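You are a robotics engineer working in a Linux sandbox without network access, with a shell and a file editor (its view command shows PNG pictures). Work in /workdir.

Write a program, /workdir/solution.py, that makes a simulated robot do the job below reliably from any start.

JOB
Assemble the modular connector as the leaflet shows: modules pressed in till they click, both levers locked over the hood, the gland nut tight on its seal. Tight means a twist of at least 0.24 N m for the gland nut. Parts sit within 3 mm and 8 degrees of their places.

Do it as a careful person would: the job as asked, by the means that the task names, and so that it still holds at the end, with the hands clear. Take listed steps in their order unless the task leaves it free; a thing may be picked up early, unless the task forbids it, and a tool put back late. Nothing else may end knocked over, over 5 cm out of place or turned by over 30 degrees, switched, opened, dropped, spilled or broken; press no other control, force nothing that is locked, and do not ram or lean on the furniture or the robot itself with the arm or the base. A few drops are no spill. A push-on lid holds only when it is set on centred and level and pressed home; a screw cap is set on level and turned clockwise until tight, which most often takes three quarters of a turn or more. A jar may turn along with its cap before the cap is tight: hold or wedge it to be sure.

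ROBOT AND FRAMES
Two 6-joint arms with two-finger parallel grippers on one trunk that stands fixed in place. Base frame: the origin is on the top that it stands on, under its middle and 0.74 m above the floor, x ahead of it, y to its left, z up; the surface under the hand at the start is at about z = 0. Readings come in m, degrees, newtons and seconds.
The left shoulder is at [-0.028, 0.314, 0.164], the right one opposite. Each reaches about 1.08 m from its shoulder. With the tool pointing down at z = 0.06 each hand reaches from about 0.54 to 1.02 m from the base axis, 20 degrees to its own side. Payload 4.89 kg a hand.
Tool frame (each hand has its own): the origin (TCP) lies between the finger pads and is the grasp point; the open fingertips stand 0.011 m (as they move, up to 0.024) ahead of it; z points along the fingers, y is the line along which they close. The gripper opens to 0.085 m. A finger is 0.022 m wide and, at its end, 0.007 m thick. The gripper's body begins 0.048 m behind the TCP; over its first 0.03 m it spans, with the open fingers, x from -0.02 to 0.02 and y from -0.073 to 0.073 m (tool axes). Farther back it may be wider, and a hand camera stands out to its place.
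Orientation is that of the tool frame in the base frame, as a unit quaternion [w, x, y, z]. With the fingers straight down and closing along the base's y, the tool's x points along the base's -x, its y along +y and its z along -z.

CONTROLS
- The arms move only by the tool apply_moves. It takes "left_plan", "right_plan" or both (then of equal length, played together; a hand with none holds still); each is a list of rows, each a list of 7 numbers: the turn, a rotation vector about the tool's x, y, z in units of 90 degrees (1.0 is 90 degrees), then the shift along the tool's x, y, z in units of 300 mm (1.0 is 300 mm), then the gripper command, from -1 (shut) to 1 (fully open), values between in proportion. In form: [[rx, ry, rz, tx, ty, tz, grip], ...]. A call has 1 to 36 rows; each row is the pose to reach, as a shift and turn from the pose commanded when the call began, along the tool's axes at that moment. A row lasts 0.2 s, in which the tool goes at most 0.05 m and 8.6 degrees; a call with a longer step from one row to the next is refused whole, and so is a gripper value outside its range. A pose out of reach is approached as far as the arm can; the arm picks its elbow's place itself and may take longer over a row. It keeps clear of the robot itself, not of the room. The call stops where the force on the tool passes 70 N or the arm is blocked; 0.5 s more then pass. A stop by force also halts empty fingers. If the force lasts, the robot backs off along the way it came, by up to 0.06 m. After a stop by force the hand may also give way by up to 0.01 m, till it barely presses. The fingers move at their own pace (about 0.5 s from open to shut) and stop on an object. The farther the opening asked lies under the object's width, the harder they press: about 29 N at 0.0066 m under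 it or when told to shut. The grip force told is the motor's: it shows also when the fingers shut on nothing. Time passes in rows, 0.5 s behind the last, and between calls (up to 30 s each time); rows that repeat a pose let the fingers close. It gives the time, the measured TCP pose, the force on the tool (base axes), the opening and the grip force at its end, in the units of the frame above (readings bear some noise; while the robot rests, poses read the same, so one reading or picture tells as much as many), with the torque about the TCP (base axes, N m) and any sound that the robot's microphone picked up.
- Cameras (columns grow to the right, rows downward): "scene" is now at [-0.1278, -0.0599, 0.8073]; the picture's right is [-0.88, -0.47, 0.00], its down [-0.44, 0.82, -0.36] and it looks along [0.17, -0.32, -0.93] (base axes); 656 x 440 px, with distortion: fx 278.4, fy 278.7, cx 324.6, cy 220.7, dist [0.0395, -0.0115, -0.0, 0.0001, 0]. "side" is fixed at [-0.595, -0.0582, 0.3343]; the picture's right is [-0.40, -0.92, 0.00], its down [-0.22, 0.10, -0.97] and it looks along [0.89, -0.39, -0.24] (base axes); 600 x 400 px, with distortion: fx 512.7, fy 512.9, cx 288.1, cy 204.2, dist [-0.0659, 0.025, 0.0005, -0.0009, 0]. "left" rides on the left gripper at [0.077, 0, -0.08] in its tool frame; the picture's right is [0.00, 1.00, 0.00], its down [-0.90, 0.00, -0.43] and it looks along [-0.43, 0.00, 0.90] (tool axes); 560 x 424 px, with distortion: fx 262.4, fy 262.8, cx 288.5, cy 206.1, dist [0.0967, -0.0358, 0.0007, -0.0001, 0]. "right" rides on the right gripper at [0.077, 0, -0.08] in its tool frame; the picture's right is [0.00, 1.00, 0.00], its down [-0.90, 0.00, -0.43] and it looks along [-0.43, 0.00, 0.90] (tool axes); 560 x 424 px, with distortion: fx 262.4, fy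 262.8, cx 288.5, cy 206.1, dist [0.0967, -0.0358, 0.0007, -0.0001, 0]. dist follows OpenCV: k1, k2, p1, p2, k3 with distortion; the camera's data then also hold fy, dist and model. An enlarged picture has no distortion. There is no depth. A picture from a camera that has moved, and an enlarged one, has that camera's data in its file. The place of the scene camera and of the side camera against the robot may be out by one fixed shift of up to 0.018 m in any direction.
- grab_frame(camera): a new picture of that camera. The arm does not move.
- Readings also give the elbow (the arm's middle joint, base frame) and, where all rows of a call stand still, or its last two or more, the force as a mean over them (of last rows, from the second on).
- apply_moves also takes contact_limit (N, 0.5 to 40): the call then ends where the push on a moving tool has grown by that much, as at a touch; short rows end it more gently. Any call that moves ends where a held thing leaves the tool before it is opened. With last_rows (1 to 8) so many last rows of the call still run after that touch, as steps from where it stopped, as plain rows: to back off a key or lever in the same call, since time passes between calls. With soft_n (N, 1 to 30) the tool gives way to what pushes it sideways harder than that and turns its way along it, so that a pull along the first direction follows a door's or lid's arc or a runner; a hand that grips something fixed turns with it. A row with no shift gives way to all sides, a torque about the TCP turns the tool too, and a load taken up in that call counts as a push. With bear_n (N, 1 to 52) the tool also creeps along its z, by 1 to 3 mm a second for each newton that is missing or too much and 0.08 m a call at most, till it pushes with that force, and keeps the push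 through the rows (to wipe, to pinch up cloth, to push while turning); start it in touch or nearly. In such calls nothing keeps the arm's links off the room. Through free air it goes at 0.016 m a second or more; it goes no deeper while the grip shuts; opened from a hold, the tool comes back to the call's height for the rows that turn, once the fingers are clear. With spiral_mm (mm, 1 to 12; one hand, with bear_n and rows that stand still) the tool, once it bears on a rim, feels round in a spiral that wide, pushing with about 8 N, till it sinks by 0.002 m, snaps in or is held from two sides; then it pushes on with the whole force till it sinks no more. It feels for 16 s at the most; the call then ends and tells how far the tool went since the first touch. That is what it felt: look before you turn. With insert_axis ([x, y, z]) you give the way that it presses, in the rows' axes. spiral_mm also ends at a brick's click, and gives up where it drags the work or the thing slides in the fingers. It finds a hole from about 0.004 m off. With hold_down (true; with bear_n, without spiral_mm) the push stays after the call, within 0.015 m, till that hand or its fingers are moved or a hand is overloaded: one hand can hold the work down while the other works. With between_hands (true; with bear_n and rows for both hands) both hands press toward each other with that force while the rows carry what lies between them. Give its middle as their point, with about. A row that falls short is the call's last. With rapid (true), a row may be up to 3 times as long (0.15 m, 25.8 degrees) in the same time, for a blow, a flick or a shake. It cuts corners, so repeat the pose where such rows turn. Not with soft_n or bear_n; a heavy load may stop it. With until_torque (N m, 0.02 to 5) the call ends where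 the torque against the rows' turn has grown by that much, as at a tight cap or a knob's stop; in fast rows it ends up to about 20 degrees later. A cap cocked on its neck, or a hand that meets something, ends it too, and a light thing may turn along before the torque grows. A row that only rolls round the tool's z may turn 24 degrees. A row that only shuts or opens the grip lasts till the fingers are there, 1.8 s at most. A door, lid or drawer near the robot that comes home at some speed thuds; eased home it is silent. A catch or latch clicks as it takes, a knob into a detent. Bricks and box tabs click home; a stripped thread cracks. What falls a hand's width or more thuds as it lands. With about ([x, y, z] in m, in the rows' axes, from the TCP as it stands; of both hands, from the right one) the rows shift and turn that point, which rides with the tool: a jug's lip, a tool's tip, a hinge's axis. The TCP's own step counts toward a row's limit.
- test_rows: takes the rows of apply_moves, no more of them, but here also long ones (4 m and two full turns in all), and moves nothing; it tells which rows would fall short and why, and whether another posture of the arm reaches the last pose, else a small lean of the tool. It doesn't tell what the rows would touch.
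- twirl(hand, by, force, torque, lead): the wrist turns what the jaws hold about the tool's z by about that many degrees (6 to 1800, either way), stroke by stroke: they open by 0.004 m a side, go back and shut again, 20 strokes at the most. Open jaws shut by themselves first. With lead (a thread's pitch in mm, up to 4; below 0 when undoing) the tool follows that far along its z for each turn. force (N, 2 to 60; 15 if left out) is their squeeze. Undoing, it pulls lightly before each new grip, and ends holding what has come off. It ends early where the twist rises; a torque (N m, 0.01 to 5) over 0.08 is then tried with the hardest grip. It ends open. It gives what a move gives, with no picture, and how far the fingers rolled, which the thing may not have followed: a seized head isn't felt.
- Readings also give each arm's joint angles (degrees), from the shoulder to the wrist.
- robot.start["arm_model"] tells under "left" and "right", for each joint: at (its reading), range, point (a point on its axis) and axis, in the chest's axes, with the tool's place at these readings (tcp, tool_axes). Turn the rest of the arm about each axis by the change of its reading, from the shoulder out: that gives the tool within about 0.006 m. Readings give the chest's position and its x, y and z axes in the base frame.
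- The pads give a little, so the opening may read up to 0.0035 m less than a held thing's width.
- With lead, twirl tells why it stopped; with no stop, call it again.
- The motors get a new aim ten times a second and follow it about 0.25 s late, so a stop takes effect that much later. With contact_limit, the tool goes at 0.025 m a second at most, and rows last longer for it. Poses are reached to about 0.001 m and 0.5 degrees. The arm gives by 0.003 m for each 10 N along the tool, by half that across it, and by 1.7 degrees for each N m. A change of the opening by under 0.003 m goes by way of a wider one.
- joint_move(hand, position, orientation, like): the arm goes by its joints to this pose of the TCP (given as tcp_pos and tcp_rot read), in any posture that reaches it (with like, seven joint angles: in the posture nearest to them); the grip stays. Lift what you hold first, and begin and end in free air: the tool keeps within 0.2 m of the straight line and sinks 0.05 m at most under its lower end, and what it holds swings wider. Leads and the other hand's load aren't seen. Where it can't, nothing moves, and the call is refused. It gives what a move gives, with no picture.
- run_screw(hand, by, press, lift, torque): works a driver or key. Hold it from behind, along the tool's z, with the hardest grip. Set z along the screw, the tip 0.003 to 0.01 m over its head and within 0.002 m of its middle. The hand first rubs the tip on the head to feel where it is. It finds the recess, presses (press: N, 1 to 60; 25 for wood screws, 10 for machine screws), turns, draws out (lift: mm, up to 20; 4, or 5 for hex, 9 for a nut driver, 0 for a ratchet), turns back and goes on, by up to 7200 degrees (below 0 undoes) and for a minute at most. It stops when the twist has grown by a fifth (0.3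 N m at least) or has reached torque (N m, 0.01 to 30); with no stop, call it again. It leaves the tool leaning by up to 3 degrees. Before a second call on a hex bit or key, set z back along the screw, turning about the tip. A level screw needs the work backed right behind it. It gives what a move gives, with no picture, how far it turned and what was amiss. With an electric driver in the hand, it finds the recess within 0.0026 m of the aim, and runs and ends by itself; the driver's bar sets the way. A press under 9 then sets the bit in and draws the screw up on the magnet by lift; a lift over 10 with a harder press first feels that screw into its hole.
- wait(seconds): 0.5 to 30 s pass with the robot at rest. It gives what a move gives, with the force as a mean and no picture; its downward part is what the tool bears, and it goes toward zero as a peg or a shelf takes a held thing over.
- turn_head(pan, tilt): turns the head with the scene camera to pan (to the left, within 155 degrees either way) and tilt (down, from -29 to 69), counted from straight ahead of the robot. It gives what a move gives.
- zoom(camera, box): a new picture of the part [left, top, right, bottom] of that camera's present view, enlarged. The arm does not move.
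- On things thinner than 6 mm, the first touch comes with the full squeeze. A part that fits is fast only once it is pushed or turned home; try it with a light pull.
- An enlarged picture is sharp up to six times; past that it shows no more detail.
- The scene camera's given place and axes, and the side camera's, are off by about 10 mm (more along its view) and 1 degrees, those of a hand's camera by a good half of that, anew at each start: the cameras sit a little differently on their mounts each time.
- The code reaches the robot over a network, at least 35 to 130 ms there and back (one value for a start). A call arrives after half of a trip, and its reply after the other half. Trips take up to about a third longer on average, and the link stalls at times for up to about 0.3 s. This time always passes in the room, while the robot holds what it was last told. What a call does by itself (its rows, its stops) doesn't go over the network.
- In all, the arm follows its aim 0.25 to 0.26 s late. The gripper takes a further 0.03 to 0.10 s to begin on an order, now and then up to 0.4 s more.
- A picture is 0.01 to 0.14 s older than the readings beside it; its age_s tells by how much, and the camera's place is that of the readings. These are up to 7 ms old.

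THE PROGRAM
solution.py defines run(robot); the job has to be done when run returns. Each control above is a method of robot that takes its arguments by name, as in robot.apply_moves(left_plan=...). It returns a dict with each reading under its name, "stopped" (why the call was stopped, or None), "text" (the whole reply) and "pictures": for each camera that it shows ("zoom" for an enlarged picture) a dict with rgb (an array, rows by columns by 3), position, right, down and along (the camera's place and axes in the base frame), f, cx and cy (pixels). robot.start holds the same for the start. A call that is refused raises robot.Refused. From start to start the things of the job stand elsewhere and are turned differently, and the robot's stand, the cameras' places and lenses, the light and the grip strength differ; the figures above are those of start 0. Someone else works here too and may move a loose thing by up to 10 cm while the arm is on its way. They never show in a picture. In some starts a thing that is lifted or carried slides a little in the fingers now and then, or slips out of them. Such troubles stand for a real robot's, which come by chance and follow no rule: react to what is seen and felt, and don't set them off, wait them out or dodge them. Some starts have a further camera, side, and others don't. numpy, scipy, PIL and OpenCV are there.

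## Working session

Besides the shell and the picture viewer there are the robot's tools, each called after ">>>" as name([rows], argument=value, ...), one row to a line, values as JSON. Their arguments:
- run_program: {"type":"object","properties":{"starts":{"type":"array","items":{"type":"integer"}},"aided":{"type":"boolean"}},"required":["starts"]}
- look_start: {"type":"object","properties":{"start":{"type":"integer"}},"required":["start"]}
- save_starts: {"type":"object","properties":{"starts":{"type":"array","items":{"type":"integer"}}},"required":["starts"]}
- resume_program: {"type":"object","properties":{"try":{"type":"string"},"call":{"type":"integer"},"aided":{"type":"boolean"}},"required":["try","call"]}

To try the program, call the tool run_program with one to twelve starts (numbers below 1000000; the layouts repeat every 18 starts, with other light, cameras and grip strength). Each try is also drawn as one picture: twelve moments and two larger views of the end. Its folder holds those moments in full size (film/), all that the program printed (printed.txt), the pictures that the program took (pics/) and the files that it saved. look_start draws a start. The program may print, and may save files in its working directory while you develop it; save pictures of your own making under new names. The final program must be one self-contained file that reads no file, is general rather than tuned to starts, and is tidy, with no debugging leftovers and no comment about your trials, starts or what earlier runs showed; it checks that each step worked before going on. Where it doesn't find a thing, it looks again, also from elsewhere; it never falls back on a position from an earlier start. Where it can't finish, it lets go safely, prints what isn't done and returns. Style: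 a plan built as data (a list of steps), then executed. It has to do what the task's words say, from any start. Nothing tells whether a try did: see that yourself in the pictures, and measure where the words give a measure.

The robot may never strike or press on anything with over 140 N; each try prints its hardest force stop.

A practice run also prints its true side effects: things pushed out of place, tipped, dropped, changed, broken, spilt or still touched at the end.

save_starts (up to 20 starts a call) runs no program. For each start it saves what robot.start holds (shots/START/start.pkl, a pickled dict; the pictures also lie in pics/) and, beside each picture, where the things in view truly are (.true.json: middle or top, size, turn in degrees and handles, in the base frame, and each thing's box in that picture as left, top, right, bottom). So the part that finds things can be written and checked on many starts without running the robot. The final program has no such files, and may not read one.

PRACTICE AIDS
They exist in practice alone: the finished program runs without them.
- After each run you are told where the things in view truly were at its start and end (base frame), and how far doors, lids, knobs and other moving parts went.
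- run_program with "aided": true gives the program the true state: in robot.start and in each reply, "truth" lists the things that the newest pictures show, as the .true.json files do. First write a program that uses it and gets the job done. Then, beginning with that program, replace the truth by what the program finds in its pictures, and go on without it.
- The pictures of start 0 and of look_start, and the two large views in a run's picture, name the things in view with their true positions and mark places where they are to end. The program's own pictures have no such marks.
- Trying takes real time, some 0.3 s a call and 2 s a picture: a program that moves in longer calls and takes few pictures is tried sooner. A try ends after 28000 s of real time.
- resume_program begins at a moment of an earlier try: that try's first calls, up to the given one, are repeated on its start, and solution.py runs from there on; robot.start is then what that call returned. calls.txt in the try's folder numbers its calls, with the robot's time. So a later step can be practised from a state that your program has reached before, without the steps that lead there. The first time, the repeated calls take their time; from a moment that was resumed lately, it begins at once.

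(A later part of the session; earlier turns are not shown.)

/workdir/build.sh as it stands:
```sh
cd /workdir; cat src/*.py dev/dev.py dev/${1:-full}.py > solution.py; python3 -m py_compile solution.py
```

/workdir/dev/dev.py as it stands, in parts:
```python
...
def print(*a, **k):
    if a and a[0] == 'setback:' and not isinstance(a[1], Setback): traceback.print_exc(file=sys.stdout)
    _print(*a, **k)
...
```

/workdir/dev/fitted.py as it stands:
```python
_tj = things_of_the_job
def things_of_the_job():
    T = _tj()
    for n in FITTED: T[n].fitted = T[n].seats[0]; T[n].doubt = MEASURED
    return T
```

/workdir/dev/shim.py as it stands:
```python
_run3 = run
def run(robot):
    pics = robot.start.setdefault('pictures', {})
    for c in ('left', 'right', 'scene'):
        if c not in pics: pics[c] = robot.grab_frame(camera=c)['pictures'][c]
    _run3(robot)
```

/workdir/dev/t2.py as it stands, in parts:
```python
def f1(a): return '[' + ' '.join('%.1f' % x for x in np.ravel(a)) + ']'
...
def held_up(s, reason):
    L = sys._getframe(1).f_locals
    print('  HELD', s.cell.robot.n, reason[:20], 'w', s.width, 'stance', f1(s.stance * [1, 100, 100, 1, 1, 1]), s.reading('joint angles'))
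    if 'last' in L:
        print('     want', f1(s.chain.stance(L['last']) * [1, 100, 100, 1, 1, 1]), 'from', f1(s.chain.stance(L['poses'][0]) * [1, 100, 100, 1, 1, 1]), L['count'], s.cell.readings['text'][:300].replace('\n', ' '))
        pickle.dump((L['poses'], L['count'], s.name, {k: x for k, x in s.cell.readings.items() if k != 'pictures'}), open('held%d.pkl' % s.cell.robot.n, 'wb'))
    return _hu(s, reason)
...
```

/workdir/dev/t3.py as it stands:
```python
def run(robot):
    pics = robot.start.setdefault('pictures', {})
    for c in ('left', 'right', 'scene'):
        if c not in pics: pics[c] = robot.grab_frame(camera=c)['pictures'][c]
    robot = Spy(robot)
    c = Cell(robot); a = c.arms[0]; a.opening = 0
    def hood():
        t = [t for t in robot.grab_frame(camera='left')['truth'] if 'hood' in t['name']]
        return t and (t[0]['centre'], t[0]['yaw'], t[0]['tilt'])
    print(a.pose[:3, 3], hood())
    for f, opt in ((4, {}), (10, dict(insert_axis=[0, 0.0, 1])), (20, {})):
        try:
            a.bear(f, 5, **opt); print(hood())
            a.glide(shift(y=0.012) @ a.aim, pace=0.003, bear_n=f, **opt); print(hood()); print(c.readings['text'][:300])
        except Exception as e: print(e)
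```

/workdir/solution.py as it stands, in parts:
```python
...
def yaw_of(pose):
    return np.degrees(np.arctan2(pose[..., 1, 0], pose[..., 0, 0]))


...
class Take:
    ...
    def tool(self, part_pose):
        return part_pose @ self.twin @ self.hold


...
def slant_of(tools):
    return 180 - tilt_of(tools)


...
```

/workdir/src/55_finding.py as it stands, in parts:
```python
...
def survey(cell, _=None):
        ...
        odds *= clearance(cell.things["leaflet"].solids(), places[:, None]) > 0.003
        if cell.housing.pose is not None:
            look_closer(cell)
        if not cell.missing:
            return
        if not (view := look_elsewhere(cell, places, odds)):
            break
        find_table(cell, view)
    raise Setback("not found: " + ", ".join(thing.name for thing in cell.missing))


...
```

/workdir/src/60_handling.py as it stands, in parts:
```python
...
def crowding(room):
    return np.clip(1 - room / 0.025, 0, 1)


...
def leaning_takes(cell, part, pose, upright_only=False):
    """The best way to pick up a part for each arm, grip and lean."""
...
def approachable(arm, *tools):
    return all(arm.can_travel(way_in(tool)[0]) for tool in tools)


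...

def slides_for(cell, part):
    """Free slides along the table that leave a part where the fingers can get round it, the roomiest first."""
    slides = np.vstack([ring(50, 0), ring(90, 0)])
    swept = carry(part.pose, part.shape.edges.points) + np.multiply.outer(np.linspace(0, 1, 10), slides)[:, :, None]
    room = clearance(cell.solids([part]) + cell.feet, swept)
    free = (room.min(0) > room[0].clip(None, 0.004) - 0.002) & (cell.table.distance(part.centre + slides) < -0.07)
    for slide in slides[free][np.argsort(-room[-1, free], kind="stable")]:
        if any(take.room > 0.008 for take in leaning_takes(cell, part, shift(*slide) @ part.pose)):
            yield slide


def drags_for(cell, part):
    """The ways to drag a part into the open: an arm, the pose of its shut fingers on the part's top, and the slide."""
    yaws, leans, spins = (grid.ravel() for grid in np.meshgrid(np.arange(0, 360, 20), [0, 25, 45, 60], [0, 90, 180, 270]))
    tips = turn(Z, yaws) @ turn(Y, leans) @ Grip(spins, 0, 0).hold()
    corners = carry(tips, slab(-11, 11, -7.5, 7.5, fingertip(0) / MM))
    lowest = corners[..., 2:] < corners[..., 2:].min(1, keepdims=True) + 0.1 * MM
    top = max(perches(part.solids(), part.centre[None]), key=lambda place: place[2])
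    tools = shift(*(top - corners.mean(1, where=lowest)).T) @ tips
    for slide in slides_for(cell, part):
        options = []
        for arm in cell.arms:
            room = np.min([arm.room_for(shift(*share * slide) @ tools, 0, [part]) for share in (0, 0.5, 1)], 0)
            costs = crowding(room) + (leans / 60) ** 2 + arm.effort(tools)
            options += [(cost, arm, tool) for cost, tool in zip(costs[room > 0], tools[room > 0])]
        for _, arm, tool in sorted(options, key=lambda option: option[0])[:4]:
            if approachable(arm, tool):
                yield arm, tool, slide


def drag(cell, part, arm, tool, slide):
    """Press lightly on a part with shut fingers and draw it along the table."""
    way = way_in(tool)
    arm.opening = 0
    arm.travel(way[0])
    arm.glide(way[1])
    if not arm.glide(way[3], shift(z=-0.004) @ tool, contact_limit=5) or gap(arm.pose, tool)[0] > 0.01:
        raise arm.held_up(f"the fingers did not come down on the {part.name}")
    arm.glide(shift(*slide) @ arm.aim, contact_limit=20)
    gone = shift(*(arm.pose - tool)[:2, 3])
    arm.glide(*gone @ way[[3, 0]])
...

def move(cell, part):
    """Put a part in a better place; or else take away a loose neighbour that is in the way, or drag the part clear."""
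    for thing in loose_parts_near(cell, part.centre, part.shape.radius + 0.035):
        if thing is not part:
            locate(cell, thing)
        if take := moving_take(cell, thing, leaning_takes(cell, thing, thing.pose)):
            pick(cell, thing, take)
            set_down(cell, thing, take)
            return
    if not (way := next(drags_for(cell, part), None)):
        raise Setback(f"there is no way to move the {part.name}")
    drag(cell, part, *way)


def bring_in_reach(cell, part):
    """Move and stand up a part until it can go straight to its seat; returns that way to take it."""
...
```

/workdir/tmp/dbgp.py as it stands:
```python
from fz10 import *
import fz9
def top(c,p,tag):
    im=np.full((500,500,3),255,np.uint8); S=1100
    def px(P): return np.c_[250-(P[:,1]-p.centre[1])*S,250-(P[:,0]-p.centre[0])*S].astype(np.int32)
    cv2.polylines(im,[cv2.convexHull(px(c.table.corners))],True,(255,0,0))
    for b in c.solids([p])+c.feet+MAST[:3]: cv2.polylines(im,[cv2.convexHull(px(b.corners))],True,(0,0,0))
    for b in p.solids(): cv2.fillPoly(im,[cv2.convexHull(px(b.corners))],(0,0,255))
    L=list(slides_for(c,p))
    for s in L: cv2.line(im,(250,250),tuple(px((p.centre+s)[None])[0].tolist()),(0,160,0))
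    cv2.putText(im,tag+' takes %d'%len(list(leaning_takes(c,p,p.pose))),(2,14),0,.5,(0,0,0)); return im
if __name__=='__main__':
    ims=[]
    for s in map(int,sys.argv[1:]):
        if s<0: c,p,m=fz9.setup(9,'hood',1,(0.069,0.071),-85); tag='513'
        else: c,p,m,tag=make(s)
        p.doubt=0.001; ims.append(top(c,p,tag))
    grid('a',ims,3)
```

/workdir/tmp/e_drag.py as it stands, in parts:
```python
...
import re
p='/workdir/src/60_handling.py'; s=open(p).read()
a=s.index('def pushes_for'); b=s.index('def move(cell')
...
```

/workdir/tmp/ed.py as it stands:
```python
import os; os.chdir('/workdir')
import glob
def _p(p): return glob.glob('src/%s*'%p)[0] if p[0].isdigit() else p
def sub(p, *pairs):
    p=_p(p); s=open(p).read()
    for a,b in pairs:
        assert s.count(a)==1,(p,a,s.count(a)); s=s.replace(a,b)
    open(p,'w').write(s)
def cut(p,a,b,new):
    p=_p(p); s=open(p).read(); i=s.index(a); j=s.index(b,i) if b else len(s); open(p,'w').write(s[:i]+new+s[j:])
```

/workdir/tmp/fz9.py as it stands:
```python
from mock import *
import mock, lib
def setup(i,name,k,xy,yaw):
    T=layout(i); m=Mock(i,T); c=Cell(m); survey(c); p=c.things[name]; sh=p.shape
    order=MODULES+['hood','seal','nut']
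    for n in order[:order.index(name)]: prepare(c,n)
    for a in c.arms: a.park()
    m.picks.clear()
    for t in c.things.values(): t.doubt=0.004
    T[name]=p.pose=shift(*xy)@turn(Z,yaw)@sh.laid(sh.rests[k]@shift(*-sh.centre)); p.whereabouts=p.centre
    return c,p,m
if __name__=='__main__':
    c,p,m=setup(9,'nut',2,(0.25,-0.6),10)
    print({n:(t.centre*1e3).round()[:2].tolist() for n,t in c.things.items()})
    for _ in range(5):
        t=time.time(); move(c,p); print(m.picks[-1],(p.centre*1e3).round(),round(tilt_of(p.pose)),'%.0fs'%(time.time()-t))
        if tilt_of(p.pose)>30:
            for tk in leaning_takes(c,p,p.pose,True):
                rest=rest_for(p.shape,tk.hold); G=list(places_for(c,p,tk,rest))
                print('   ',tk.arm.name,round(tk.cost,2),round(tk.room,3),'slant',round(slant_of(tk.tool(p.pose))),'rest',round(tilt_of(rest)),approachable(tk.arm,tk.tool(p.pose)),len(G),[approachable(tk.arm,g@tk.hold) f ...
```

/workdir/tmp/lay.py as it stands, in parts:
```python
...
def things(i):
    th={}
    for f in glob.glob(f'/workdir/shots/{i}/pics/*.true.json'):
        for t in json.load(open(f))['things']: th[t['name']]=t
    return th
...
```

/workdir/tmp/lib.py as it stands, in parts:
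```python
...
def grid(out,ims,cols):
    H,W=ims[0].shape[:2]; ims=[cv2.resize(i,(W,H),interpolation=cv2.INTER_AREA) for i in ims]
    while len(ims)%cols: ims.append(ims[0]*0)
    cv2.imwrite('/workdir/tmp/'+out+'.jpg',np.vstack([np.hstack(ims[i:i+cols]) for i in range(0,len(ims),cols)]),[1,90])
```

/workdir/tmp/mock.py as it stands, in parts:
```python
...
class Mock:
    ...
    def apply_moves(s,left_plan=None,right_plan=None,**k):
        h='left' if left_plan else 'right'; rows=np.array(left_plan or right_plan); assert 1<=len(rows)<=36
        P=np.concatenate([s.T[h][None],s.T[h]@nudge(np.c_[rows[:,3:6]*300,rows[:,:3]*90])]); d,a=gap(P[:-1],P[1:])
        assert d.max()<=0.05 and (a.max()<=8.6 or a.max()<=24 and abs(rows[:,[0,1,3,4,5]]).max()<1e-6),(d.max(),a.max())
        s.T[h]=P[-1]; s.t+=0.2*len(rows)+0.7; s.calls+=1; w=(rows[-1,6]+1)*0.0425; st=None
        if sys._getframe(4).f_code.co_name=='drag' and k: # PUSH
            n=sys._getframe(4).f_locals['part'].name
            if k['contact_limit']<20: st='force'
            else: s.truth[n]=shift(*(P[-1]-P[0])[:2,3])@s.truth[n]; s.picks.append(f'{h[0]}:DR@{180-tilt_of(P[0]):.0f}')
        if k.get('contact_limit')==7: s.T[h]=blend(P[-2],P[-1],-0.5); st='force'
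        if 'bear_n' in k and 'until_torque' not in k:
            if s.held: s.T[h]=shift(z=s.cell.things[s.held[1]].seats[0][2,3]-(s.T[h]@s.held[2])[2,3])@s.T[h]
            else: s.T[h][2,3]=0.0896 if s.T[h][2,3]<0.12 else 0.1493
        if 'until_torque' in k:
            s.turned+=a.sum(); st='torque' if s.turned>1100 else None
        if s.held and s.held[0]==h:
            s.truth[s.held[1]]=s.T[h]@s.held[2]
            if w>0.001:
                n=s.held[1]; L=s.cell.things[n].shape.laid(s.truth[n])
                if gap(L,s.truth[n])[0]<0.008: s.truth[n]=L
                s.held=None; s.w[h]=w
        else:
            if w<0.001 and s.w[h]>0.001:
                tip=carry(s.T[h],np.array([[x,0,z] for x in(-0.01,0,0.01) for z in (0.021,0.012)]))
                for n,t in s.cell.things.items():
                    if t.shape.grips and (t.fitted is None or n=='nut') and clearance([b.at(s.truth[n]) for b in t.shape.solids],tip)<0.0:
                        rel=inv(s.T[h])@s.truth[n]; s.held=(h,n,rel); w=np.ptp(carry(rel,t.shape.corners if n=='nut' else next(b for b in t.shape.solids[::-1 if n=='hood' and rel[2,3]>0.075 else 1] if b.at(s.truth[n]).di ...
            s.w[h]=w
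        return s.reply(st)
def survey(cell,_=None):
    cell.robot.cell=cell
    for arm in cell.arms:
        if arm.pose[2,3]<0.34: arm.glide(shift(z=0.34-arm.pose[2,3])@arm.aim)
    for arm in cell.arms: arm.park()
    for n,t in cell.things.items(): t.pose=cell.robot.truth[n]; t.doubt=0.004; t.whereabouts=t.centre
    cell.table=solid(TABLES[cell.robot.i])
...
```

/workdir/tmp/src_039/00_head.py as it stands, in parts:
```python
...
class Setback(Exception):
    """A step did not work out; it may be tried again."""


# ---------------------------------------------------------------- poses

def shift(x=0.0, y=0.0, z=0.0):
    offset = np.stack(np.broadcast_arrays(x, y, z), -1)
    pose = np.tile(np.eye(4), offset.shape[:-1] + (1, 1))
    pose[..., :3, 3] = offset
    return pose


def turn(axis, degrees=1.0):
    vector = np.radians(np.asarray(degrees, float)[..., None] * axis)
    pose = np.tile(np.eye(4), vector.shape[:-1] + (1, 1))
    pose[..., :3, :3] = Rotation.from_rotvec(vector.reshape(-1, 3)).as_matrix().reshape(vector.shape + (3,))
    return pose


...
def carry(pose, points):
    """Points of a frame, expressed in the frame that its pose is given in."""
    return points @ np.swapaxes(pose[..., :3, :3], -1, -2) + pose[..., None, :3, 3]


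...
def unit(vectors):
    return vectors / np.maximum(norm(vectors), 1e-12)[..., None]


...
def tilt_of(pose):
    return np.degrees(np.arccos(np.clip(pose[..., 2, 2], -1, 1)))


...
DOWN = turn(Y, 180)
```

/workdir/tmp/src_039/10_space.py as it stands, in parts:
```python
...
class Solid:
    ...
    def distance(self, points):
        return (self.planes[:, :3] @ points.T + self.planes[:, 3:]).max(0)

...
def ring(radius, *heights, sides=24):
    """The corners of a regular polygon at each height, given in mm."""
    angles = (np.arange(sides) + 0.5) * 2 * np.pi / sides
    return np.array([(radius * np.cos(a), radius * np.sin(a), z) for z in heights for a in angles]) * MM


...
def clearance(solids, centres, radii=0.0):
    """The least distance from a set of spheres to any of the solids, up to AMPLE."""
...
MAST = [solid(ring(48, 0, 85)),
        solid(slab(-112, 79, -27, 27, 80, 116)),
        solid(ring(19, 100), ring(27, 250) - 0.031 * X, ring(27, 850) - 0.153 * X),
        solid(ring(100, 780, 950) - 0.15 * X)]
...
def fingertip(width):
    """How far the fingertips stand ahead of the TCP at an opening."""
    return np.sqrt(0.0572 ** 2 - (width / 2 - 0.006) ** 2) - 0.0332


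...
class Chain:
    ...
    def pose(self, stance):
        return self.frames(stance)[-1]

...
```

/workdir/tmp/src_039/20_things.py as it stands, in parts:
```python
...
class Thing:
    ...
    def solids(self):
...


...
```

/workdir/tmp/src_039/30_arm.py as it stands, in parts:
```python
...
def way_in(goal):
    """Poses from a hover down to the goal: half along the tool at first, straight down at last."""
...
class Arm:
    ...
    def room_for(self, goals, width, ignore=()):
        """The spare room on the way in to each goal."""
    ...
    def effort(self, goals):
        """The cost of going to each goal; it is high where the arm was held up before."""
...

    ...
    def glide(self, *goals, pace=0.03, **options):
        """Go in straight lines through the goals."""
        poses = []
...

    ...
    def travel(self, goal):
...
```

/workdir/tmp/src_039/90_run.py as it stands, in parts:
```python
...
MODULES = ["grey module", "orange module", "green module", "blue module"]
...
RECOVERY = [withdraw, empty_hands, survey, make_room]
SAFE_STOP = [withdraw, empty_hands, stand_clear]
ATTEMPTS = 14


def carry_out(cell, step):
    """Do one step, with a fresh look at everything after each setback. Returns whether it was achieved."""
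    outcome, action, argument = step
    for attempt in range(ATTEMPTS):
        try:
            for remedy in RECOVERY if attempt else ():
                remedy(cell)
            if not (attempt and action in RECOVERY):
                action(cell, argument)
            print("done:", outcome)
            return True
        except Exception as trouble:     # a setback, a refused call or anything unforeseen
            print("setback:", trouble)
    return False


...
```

>>> resume_program(try="045_start513", call=366, aided=true)

```text
start 513: the program crashed; ended at 1128 s after 4 calls; force stops 0; side effects: x2 hood is still touched; picture: runs/047_start513/film.png
truly, at the start (base frame, m): connector housing middle [0.231, -0.313, 0.024], turned -36.0 degrees; connector hood middle [0.389, -0.468, 0.037], turned 25.0 degrees; gland seal middle [0.301, -0.428, 0.011], turned -150.0 degrees; grey power module middle [-0.045, -0.281, 0.021], turned 36.0 degrees; orange signal module middle [0.114, -0.111, 0.021], turned 1.0 degrees; green data module middle [-0.053, -0.355, 0.007], turned -51.0 degrees; blue air module middle [0.116, 0.007, 0.021], turned -31.0 degrees; gland nut middle [0.157, -0.523, 0.011], turned -15.0 degrees; leaflet middle [0.355, -0.117, 0.133], turned -43.0 degrees; right locking lever middle [0.279, -0.348, 0.026], turned to 50.0 degrees (shut 0.0, open 50.0); left locking lever middle [0.183, -0.278, 0.026], turned to 50.0 degrees (shut 0.0, open 50.0)
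truly, at the end (base frame, m): connector housing middle [0.231, -0.313, 0.024], turned -36.0 degrees; connector hood middle [0.069, 0.071, 0.023], turned -85.0 degrees; gland seal middle [0.301, -0.428, 0.011], turned -150.0 degrees; grey power module middle [0.209, -0.297, 0.045], turned -36.0 degrees; orange signal module middle [0.223, -0.308, 0.045], turned -36.0 degrees; green data module middle [0.238, -0.319, 0.045], turned -36.0 degrees; blue air module middle [0.253, -0.329, 0.045], turned 144.0 degrees; gland nut middle [0.181, 0.119, 0.011], turned 135.0 degrees; module board middle [0.035, -0.148, 0.009], turned -45.0 degrees; leaflet middle [0.355, -0.116, 0.133], turned -43.0 degrees; left locking lever middle [0.183, -0.278, 0.026], turned to 50.0 degrees (shut 0.0, open 50.0)
truly, parts that move: right locking lever turns from 0 (shut) to 50 (open) degrees: 50 at the start, 50 to 50 on the way, 50 at the end; left locking lever turns from 0 (shut) to 50 (open) degrees: 50 at the start, 50 to 50 on the way, 50 at the end
Traceback (most recent call last):
  File "solution.py", line 2116, in run
    print(a.pose[:3, 3], hood())
    ~~~~~^^^^^^^^^^^^^^^^^^^^^^^
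  File "solution.py", line 2080, in print
    if a and a[0] == 'setback:' and not isinstance(a[1], Setback): traceback.print_exc(file=sys.stdout)
             ^^^^^^^^^^^^^^^^^^
ValueError: The truth value of an array with more than one element is ambiguous. Use a.any() or a.all()
```

```bash
cd /workdir; cp tmp/clean_039.py solution.py; cat dev/dev.py | head -40; cut -c1-320 runs/047_start513/log.txt runs/047_start513/printed.txt | tail -50
```

```text
import sys, pickle, time, traceback
sys.stdout = open('log.txt', 'w', buffering=1)
np.set_printoptions(suppress=True, precision=3, linewidth=170)
NAMES = {'connector housing':'housing','connector hood':'hood','gland seal':'seal','gland nut':'nut','grey power module':'grey module','orange signal module':'orange module','green data module':'green module','blue air module':'blue module','leaflet':'leaflet','module board':'board'}
class Cap(BaseException): pass
_print = print
def print(*a, **k):
    if a and a[0] == 'setback:' and not isinstance(a[1], Setback): traceback.print_exc(file=sys.stdout)
    _print(*a, **k)
class Spy:
    def __init__(s, r):
        s.r, s.start, s.Refused, s.truth, s.n, s.t0, s.last = r, r.start, r.Refused, {}, 0, time.time(), dict(r.start); s.note(r.start)
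    def note(s, rep):
        for t in rep.get('truth') or []: s.truth[NAMES.get(t['name'], t['name'])] = t
    def __getattr__(s, k):
        def f(**a):
            if time.time() - s.t0 > 2700: raise Cap('dev cap on time')
            rep = getattr(s.r, k)(**a); s.n += 1; s.note(rep); s.last.update(rep)
            o = {k: v for k, v in a.items() if 'plan' not in k}
            if k == 'test_rows' and 'short' in rep['text']: print('   #', s.n, 'TEST', rep['text'][:200])
            if k == 'apply_moves' and (o or rep['stopped'] or rep.get('heard')):
                h = 'left' if 'left_plan' in a else 'right'
                print('   #', s.n, h[0], o, rep[h+'_tcp_pos'], 'F', rep[h+'_contact_force'], 'M', rep[h+'_moment'], 'w', rep[h+'_grip_width'], rep[h+'_finger_force'], (rep['stopped'] or '')[:45], rep.get('heard') or '')
            return rep
        return f
def true_pose(t):
    if t['tilt'] > 45: return shift(*t['centre']) @ turn(Z, t['yaw']) @ turn(Y, 90) @ shift(z=-0.021)
    return shift(*t['centre'][:2], t['foot_top_z'][0]) @ turn(Z, t['yaw'])
def dump(cell, v, tag):
    n = '%03d_%s' % (cell.robot.n, tag.replace(' module', '')); v.tag = n
    cv2.imwrite(n + '.png', np.rint(v.rgb[:, :, ::-1]).astype(np.uint8))
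    pickle.dump(dict(cam=v.camera.name, nominal=v.nominal_pose, f=v.f, cx=v.centre[0]+.5, cy=v.centre[1]+.5, truth=dict(cell.robot.truth), error=v.camera.error, hue=v.camera.table_hue,
        things={n: (t.pose, t.doubt, t.fitted) for n, t in cell.things.items()}, loads=[(a.load and a.load.name, a.hold) for a in cell.arms],
        read={k: x for k, x in cell.readings.items() if k not in ('pictures', 'text', 'truth')}), open(n + '.pkl', 'wb'))
Traceback (most recent call last):
  File "solution.py", line 2116, in run
    print(a.pose[:3, 3], hood())
    ~~~~~^^^^^^^^^^^^^^^^^^^^^^^
  File "solution.py", line 2080, in print
    if a and a[0] == 'setback:' and not isinstance(a[1], Setback): traceback.print_exc(file=sys.stdout)
             ^^^^^^^^^^^^^^^^^^
ValueError: The truth value of an array with more than one element is ambiguous. Use a.any() or a.all()
```

```bash
cd /workdir; sed -i "s/print(a.pose\[:3, 3\], hood())/print('at', a.pose[:3, 3], hood())/" dev/t3.py; bash build.sh t3; grep -n "^def run\|print('at'" solution.py
```

```text
2061:def run(robot):
2107:def run(robot):
2116:    print('at', a.pose[:3, 3], hood())
```

>>> resume_program(try="045_start513", call=366, aided=true)

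```text
start 513: the program ran to its end; ended at 1141 s after 16 calls; force stops 0; side effects: x2 hood is still touched; x2 hood does not stay where it was left; picture: runs/048_start513/film.png
truly, at the start (base frame, m): connector housing middle [0.231, -0.313, 0.024], turned -36.0 degrees; connector hood middle [0.389, -0.468, 0.037], turned 25.0 degrees; gland seal middle [0.301, -0.428, 0.011], turned -150.0 degrees; grey power module middle [-0.045, -0.281, 0.021], turned 36.0 degrees; orange signal module middle [0.114, -0.111, 0.021], turned 1.0 degrees; green data module middle [-0.053, -0.355, 0.007], turned -51.0 degrees; blue air module middle [0.116, 0.007, 0.021], turned -31.0 degrees; gland nut middle [0.157, -0.523, 0.011], turned -15.0 degrees; leaflet middle [0.355, -0.117, 0.133], turned -43.0 degrees; right locking lever middle [0.279, -0.348, 0.026], turned to 50.0 degrees (shut 0.0, open 50.0); left locking lever middle [0.183, -0.278, 0.026], turned to 50.0 degrees (shut 0.0, open 50.0)
truly, at the end (base frame, m): connector housing middle [0.231, -0.313, 0.024], turned -36.0 degrees; connector hood middle [0.069, 0.074, 0.026], turned -86.0 degrees; gland seal middle [0.301, -0.428, 0.011], turned -150.0 degrees; grey power module middle [0.209, -0.297, 0.045], turned -36.0 degrees; orange signal module middle [0.223, -0.308, 0.045], turned -36.0 degrees; green data module middle [0.238, -0.319, 0.045], turned -36.0 degrees; blue air module middle [0.253, -0.329, 0.045], turned 144.0 degrees; gland nut middle [0.181, 0.119, 0.011], turned 135.0 degrees; module board middle [0.035, -0.148, 0.009], turned -45.0 degrees; leaflet middle [0.355, -0.116, 0.133], turned -43.0 degrees; left locking lever middle [0.183, -0.278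, 0.026], turned to 50.0 degrees (shut 0.0, open 50.0)
truly, parts that move: right locking lever turns from 0 (shut) to 50 (open) degrees: 50 at the start, 50 to 50 on the way, 50 at the end; left locking lever turns from 0 (shut) to 50 (open) degrees: 50 at the start, 50 to 50 on the way, 50 at the end
```

```bash
cd /workdir; cp tmp/clean_039.py solution.py; cut -c1-320 runs/048_start513/log.txt | tail -50
```

```text
at [0.069 0.07  0.069] ([0.069, 0.071, 0.023], -85.0, 101)
   # 2 l {'bear_n': 4} [0.0689, 0.0701, 0.0691] F [0.7, 0.9, 2.0] M [0.03, 0.0, 0.01] w 0.0 33.3  
([0.069, 0.071, 0.023], -85.0, 101)
   # 4 l {'bear_n': 4} [0.0683, 0.0821, 0.069] F [0.1, 0.2, 3.3] M [0.05, 0.01, 0.0] w 0.0 33.0  
([0.069, 0.071, 0.023], -85.0, 101)
t: 1131.9
left_tcp_pos: [0.0683, 0.0821, 0.069]
left_tcp_rot: [0.0, 0.708, -0.706, -0.001]
left_contact_force: [0.1, 0.2, 3.3]
left_moment: [0.05, 0.01, 0.0]
left_grip_width: 0.0
left_finger_force: 33.0
left_joint angles: [65.3, -9.7, 0.0, 143.6, 133.8, 90.1, 155.4]
left_elbow: [0.0254, 0.4841, 0.58
   # 6 l {'bear_n': 10, 'insert_axis': [0, 0.0, 1]} [0.0681, 0.0826, 0.069] F [-2.1, 6.0, 13.4] M [0.21, 0.02, 0.06] w 0.0 32.7  
([0.069, 0.071, 0.023], -85.0, 101)
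   # 8 l {'bear_n': 10, 'insert_axis': [0, 0.0, 1]} [0.0688, 0.0917, 0.0694] F [-1.3, -4.1, 8.9] M [-0.16, 0.04, -0.03] w 0.0 32.7  
([0.069, 0.072, 0.024], -85.0, 101)
t: 1136.2
left_tcp_pos: [0.0688, 0.0917, 0.0694]
left_tcp_rot: [-0.003, -0.707, 0.707, -0.003]
left_contact_force: [-1.3, -4.1, 8.9]
left_moment: [-0.16, 0.04, -0.03]
left_grip_width: 0.0
left_finger_force: 32.7
left_joint angles: [64.2, -11.9, 0.0, 145.3, 133.9, 89.8, 154.2]
left_elbow: [0.0131, 0.
   # 10 l {'bear_n': 20} [0.0687, 0.0909, 0.069] F [-3.0, -3.6, 19.9] M [0.09, 0.01, -0.04] w 0.0 32.6  
([0.069, 0.071, 0.023], -85.0, 101)
   # 12 l {'bear_n': 20} [0.069, 0.1018, 0.0702] F [-3.0, -8.0, 19.2] M [-0.4, 0.05, -0.08] w 0.0 32.5  
([0.069, 0.074, 0.026], -86.0, 100)
t: 1140.5
left_tcp_pos: [0.069, 0.1018, 0.0702]
left_tcp_rot: [-0.007, -0.706, 0.708, -0.007]
left_contact_force: [-3.0, -8.0, 19.2]
left_moment: [-0.4, 0.05, -0.08]
left_grip_width: 0.0
left_finger_force: 32.5
left_joint angles: [63.1, -14.3, 0.0, 147.0, 133.8, 89.5, 153.0]
left_elbow: [0.0055, 0.5
```

```bash
cd /workdir; for d in runs/0[23]* runs/040*; do f=$d/log.txt; [ -f $f ] || f=$d/printed.txt; n=$(grep -c "setback: not found" $f); [ "$n" -gt 0 ] && echo $d $n $(grep -c "done: hands clear" $f); done
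cp tmp/src_039/55_finding.py src/; cp tmp/60_push.py src/60_handling.py; cd tmp; cat > e_push2.py <<'E'
p='/workdir/src/60_handling.py'; s=open(p).read()
a=s.index('def slides_for'); b=s.index('def move(cell')
s=s[:a]+'''def slides_for(cell, part):
    """Free slides along the table that give a part more room, the roomiest first."""
    slides = np.vstack([ring(35, 0), ring(60, 0)])
    swept = carry(part.pose, part.shape.edges.points) + np.multiply.outer(np.linspace(0, 1, 10), slides)[:, :, None]
    room = clearance(cell.solids([part]) + cell.feet, swept)
    air = clearance(cell.things["leaflet"].solids() + cell.feet + MAST, swept[[0, -1]] + 0.07 * Z, 0.1)
    gains = air[1] - air[0] + 0.5 * (room[-1] - room[0])
    free = (room.min(0) > room[0].clip(None, 0.004) - 0.002) & (cell.table.distance(part.centre + slides) < -0.07)
    return [slides[k] for k in np.argsort(-gains) if free[k] and gains[k] > 0.005]


def pushes_for(cell, part):
    """The ways to push a part into the open: an arm, the pose of its shut fingers behind the part, and the slide."""
    yaws, leans, spins = (grid.ravel() for grid in np.mgrid[0:360:20, 0:61:20, 0:360:90])
    tips = turn(Z, yaws) @ turn(Y, leans) @ turn(Z, spins) @ DOWN @ shift(z=-fingertip(0))
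    tips = shift(z=0.003 + abs(tips[:, 2, :2]) @ [0.011, 0.0075]) @ tips
    for off_centre, slide in itertools.product((0, 0.35, -0.35), slides_for(cell, part)):
        ahead = unit(slide)
        middle = part.centre * (X + Y) + off_centre * part.shape.radius * np.cross(Z, ahead)
        behind = middle - np.outer(np.arange(0.1, 0, -0.002), ahead)
        tools = shift(*behind[np.argmax(clearance(part.solids(), behind[:, None] + 0.008 * Z) < 0.016)]) @ tips
        for arm in cell.arms:
            room = arm.room_for(tools, 0)
            for share in (1, 0.5) if room.max() > 0 else ():
                room = np.minimum(room, arm.room_for(shift(*share * slide) @ tools, 0, [part]))
            order = np.argsort(crowding(room) + (leans / 60) ** 2 + arm.effort(tools))
            yield from ((arm, tool, slide) for tool in tools[order[room[order] > 0][:2]] if approachable(arm, tool))


def shove(cell, part, arm, tool, slide):
    """Push a part along the table with the tips of shut fingers, and see where it has gone."""
    way = way_in(tool)
    arm.opening = 0
    arm.travel(way[0])
    arm.glide(way[1])
    if arm.glide(way[3], way[4], contact_limit=6):
        raise arm.held_up(f"the fingers met something beside the {part.name}")
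    arm.glide(shift(*slide) @ tool, contact_limit=10)
    arm.glide(*shift(*(arm.pose - tool)[:2, 3] - 0.1 * slide[:2]) @ way[[4, 3, 0]])
    survey(cell)


'''+s[b:]
open(p,'w').write(s)
s=open('mock.py').read()
a=s.index("        if sys._getframe(4).f_code.co_name=='drag'"); b=s.index("        if k.get('contact_limit')==7:")
s=s[:a]+'''        if k.get('contact_limit')==10: # PUSH
            n=sys._getframe(4).f_locals['part'].name; d=(P[-1]-P[0])[:3,3]
            s.truth[n]=shift(*(d-0.007*unit(d))[:2])@s.truth[n]; s.picks.append(f'{h[0]}:PU@{180-tilt_of(P[0]):.0f}({d[0]*1e3:.0f},{d[1]*1e3:.0f})')
'''+s[b:]
open('mock.py','w').write(s)
E
python3 e_push2.py
cat > t513.py <<'E'
from fz9 import *
c,p,m=setup(9,'hood',1,(0.069,0.071),-85)
for n in MODULES:
    t=c.things[n]; t.fitted=t.seats[0]; m.truth[n]=t.pose=c.housing.pose@t.fitted
m.truth['nut']=c.things['nut'].pose=shift(0.181,0.119)
t=time.time()
try: bring_in_reach(c,p)
except Setback as e: print(e)
print(m.picks,time.time()-t)
E
timeout 300 python3 fz10.py 24 32 33 & 
timeout 200 python3 t513.py; timeout 200 python3 fz10.py 46 115
wait
```

```text
runs/020_start17 4 0
runs/023_start7 1 0
runs/024_start0 1 1
runs/024_start11 2 0
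runs/025_start100 1 1
runs/034_start214 2 0
runs/038_start406 1 1
24 L0 green k2 feet 6 ok n=3 l:PU@60(21,28) r:gr@40 r:gr@40 13s
the hood could not be brought within reach
['r:PU@40(35,5)', 'l:nut@0', 'r:PU@40(32,13)', 'l:nut@0', 'l:nut@0', 'r:PU@40(37,48)'] 18.72673010826111
32 L16 green k1 feet 9 ok n=4 r:nu@10 l:PU@40(-59,8) r:gr@20 r:gr@60 21s
46 L6 seal k1 housi 14 FAIL there is no way to move the seal n=0  8s
33 L17 hood k1 feet 36 ok n=3 l:PU@60(37,-48) r:ho@1 r:ho@41 11s
115 L16 nut k1 feet 0 FAIL there is no way to move the nut n=0  4s
```

```bash
cd /workdir/tmp; python3 - <<'E'
from ed import *
sub('60',('''give a part more room, the roomiest first."""
    slides = np.vstack([ring(35, 0), ring(60, 0)])''','''give a part more room; first those after which it can be taken."""
    slides = np.vstack([ring(40, 0), ring(80, 0)])'''),
('''    return [slides[k] for k in np.argsort(-gains) if free[k] and gains[k] > 0.005]
''','''    return sorted((slides[k] for k in np.argsort(-gains) if free[k] and gains[k] > 0.005),
                  key=lambda slide: not any(leaning_takes(cell, part, shift(*slide) @ part.pose)))
'''))
sub('00',('''    """A step did not work out; it may be tried again."""
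''','''    """A step did not work out; it may be tried again."""


class NotFound(Setback):
    """The whole bench has been searched in vain."""
'''))
sub('55',('raise Setback("not found: "','raise NotFound("not found: "'))
sub('90',('ATTEMPTS = 14\n','ATTEMPTS, VAIN_SEARCHES = 14, 3     # so many of either, and a step is given up\n'),
('''    for attempt in range(ATTEMPTS):
        try:
            for remedy in RECOVERY if attempt else ():
                remedy(cell)
            if not (attempt and action in RECOVERY):''','''    troubles = []
    while len(troubles) < ATTEMPTS and troubles.count(NotFound) < VAIN_SEARCHES:
        try:
            for remedy in RECOVERY if troubles else ():
                remedy(cell)
            if not (troubles and action in RECOVERY):'''),
('''            print("setback:", trouble)
    return False''','''            print("setback:", trouble)
            troubles.append(type(trouble))
    return False'''))
E
timeout 300 python3 fz10.py 24 32 33 & 
timeout 200 python3 t513.py; timeout 200 python3 fz10.py 46 115
wait
```

```text
24 L0 green k2 feet 6 ok n=3 l:PU@60(24,32) l:gr@20 l:gr@40 9s
the hood could not be brought within reach
['r:PU@40(40,5)', 'l:nut@0', 'r:PU@40(24,32)', 'l:nut@0', 'l:nut@0', 'r:PU@40(-74,31)'] 19.916956901550293
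32 L16 green k1 feet 9 ok n=4 r:nu@10 l:PU@40(-79,10) r:gr@10 l:gr@50 27s
46 L6 seal k1 housi 14 FAIL there is no way to move the seal n=0  13s
33 L17 hood k1 feet 36 ok n=3 l:PU@60(49,-63) r:ho@1 r:ho@41 11s
115 L16 nut k1 feet 0 FAIL there is no way to move the nut n=0  5s
```

```bash
cd /workdir/tmp; cat > t513b.py <<'E'
from fz9 import *
from dbgp import top
c,p,m=setup(9,'hood',1,(0.069,0.071),-85)
for n in MODULES:
    t=c.things[n]; t.fitted=t.seats[0]; m.truth[n]=t.pose=c.housing.pose@t.fitted
m.truth['nut']=c.things['nut'].pose=shift(0.181,0.119)
ims=[]
for k in range(6):
    p.doubt=0.001; ims.append(top(c,p,str(m.picks[-1:]))); move(c,p)
grid('a',ims,3)
E
timeout 200 python3 t513b.py
```

```text
(no output)
```

View /workdir/tmp/a.jpg

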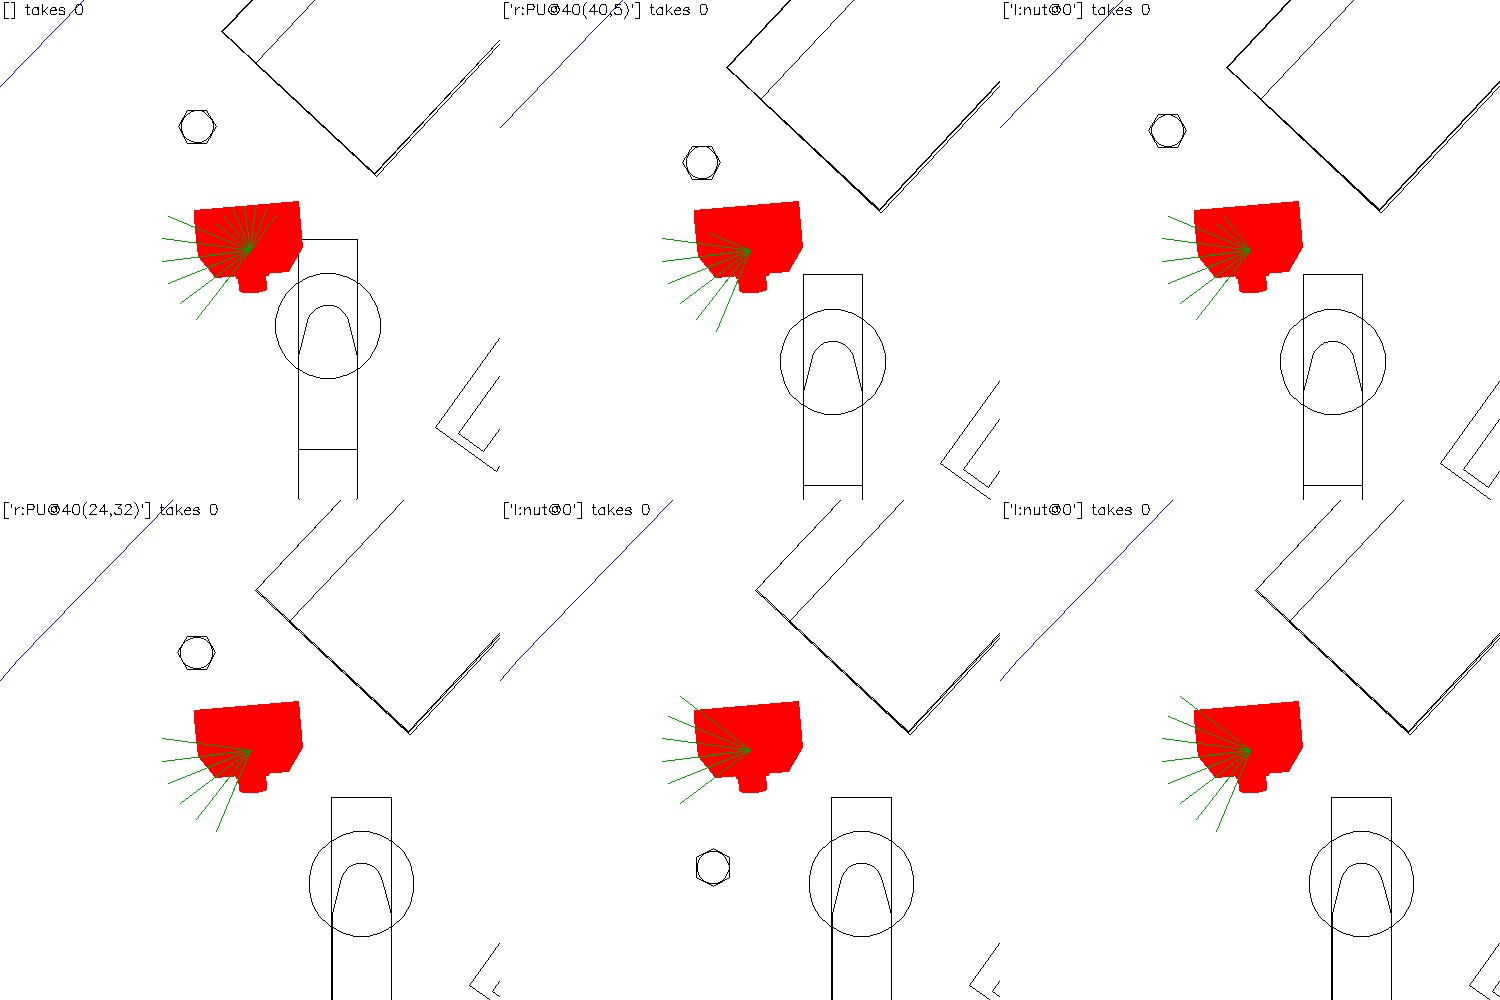

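```bash
cd /workdir; sed -i 's/s.t0 > 2700/s.t0 > 1100/' dev/dev.py; (cat dev/full.py; cat <<'E'
_dr = shove
def shove(cell, part, arm, tool, slide):
    print('  SHOVE', cell.robot.n, part.name, arm.name, 'slant', round(slant_of(tool)), 'askew %.2f' % tool[2, 1], 'slide', f1(slide * 1e3), 'from', f1(part.centre * 1e3)); _dr(cell, part, arm, tool, slide); print('   after', f1(part.centre * 1e3), round(yaw_of(part.pose)))
E
) > dev/full2.py; (cat dev/full2.py dev/shim.py dev/fitted.py; echo 'FITTED = MODULES; PLAN = [PLAN[0], ("hood", fit_hood, "hood")]; ATTEMPTS = 4') > dev/t2.py; bash build.sh t2; grep -n "^def run\|^FITTED\|1100" solution.py
```

```text
2066:def run(robot):
2094:            if time.time() - s.t0 > 1100: raise Cap('dev cap on time')
2155:def run(robot):
2182:def run(robot):
2192:FITTED = MODULES; PLAN = [PLAN[0], ("hood", fit_hood, "hood")]; ATTEMPTS = 4
```

>>> resume_program(try="040_start513", call=316, aided=true)

```text
start 513: the program ran to its end; ended at 1501 s after 148 calls; force stops 0; side effects: none; picture: runs/049_start513/film.png
truly, at the start (base frame, m): connector housing middle [0.231, -0.313, 0.024], turned -36.0 degrees; connector hood middle [0.389, -0.468, 0.037], turned 25.0 degrees; gland seal middle [0.301, -0.428, 0.011], turned -150.0 degrees; grey power module middle [-0.045, -0.281, 0.021], turned 36.0 degrees; orange signal module middle [0.114, -0.111, 0.021], turned 1.0 degrees; green data module middle [-0.053, -0.355, 0.007], turned -51.0 degrees; blue air module middle [0.116, 0.007, 0.021], turned -31.0 degrees; gland nut middle [0.157, -0.523, 0.011], turned -15.0 degrees; leaflet middle [0.355, -0.117, 0.133], turned -43.0 degrees; right locking lever middle [0.279, -0.348, 0.026],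 turned to 50.0 degrees (shut 0.0, open 50.0); left locking lever middle [0.183, -0.278, 0.026], turned to 50.0 degrees (shut 0.0, open 50.0)
truly, at the end (base frame, m): connector housing middle [0.231, -0.313, 0.024], turned -36.0 degrees; connector hood middle [0.23, -0.314, 0.077], turned 144.0 degrees; gland seal middle [0.301, -0.428, 0.011], turned -150.0 degrees; grey power module middle [0.209, -0.297, 0.045], turned -36.0 degrees; orange signal module middle [0.223, -0.308, 0.045], turned -36.0 degrees; green data module middle [0.238, -0.319, 0.045], turned -36.0 degrees; blue air module middle [0.253, -0.329, 0.045], turned 144.0 degrees; gland nut middle [0.209, 0.148, 0.011], turned 60.0 degrees; left locking lever middle [0.183, -0.278, 0.026], turned to 50.0 degrees (shut 0.0, open 50.0); right locking lever middle [0.279, -0.348, 0.026], turned to 50.0 degrees (shut 0.0, open 50.0); leaflet middle [0.355, -0.116, 0.133], turned -43.0 degrees; module board middle [0.035, -0.148, 0.009], turned -45.0 degrees
truly, parts that move: right locking lever turns from 0 (shut) to 50 (open) degrees: 50 at the start, 50 to 50 on the way, 50 at the end; left locking lever turns from 0 (shut) to 50 (open) degrees: 50 at the start, 50 to 50 on the way, 50 at the end
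done: hood
real 341 cpu 73 MB 304;
```

```bash
cd /workdir; cp tmp/clean_039.py solution.py; cut -c1-200 runs/049_start513/log.txt | tail -70
```

```text
done: all things found
  inspect 37 hood [0.88, 0.88] err [0.8 -0.4 -0.2] z 23 tilt 101.0/101 yaw -85.6/-85
  SHOVE 39 hood right slant 40 askew 0.00 slide [39.7 5.2 0.0] from [69.8 70.6 22.8]
   # 44 r {'contact_limit': 6} [0.0111, 0.0768, 0.0287] F [-0.3, 0.3, -0.2] M [0.02, 0.0, 0.04] w 0.0003 33.4  
   # 45 r {'contact_limit': 10} [0.0499, 0.0822, 0.0276] F [-1.5, -0.9, -0.8] M [0.01, 0.04, 0.05] w 0.0003 32.9  
   after [103.9 71.6 22.8] -94
  inspect 60 hood [0.89, 0.9] err [0.1 -0.5 0.3] z 23 tilt 100.8/101 yaw -94.2/-94
  inspect 66 nut [0.92] err [0.7 0.9 0.3] z 11 tilt 0.0/0 yaw 14.6/135
  pick 66 nut left tilt 0 room 0.01 w 0.03 open 0.054
  confirm 68 nut [-0.7 0.1] 0.79 err [-0.1 1.0 0.3] z 11 tilt 0.0/0 yaw 15.5/135
   # 70 l {'contact_limit': 6} [0.1817, 0.1202, 0.0265] F [0.5, 0.5, 0.1] M [-0.03, 0.01, 0.02] w 0.0546 0.0  
   shut 71 0.0304 [-0.4 -0.6  0.4]
  load 74 nut True [1.6 0.8 -2.0] lean 0.0 err [1.3 1.6 2.0] z 99 tilt 0.2/0 yaw 179.7/60
   # 76 l {'contact_limit': 3} [0.2093, 0.1481, 0.0265] F [-0.3, 0.7, -0.3] M [0.0, -0.03, 0.02] w 0.0304 41.5 stopped in row 11 (left hand): the force on t 
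  inspect 82 hood [0.86, 0.78] err [0.8 -0.1 -0.2] z 23 tilt 101.0/101 yaw -94.0/-94
  SHOVE 84 hood right slant 40 askew 0.00 slide [24.4 31.7 0.0] from [104.8 70.9 22.8]
   # 89 r {'contact_limit': 6} [0.0515, 0.0619, 0.0286] F [0.0, 0.7, 0.1] M [-0.01, -0.02, 0.04] w 0.0002 32.9  
   # 90 r {'contact_limit': 10} [0.0755, 0.0933, 0.0288] F [-0.3, -0.7, 0.7] M [-0.02, 0.0, -0.02] w 0.0002 33.2  
   after [128.8 85.3 22.8] -117
  inspect 105 hood [0.83, 0.89] err [-0.8 0.6 -0.2] z 23 tilt 101.0/101 yaw -117.2/-117
  pick 105 hood right tilt 51 room 0.011 w 0.0246 open 0.049
  confirm 107 hood [2.4 -0.5] 0.75 err [1.4 -0.0 -0.2] z 23 tilt 101.0/101 yaw -116.8/-117
   # 109 r {'contact_limit': 6} [0.0858, 0.1061, 0.0271] F [0.9, -0.1, 0.6] M [0.01, -0.01, 0.01] w 0.0485 0.0  
   shut 110 0.0243 [0.4 2.  0.3]
  load 114 hood True [-1.5 -0.6 2.6] lean -3.0 err [0.2 0.1 -1.7] z 87 tilt 3.2/3 yaw 105.0/-75
   # 116 r {'contact_limit': 3} [-0.1533, 0.2126, 0.0867] F [-0.3, -0.5, -2.1] M [0.05, -0.05, 0.01] w 0.0243 40.2 stopped in row 9 (right hand): the force on t 
  inspect 125 hood [0.9] err [0.2 -0.9 0.1] z 37 tilt 0.0/0 yaw 105.4/-75
  pick 125 hood left tilt 0 room 0.043 w 0.043 open 0.067
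  confirm 127 hood [-1.2 -0.3] 0.96 err [-1.1 -1.2 0.1] z 37 tilt 0.0/0 yaw 105.5/-75
   # 129 l {'contact_limit': 6} [-0.1663, 0.2093, 0.0436] F [0.3, 0.0, -1.0] M [0.0, 0.0, 0.0] w 0.0672 0.0  
   shut 130 0.0428 [-0.3  1.6  1. ]
  load 137 hood True [0.6 0.8 9.8] lean -0.0 err [-0.3 0.7 0.6] z 120 tilt 0.2/0 yaw -35.6/144
  confirm 138 housing [-0.2 -0.0] 0.97 err [-0.9 0.9 3.0] z 27 tilt 0.0/0 yaw -35.8/-36
   # 140 l {'contact_limit': 5} [0.23, -0.3127, 0.122] F [-0.5, -0.2, -2.1] M [-0.03, -0.03, -0.01] w 0.0429 40.1  
   # 142 l {'bear_n': 5} [0.2301, -0.3134, 0.0943] F [0.3, 2.5, 4.4] M [-0.05, -0.21, 0.09] w 0.0429 40.8  
  = put_in_place [0.1 -0.4 -1.7]
  confirm 145 housing [0.2 -0.2] 0.97 err [-0.7 0.7 3.0] z 27 tilt 0.0/0 yaw -35.9/-36
  = check_seated [0.2 86.5]
done: hood
real 341 cpu 73 MB 304
```

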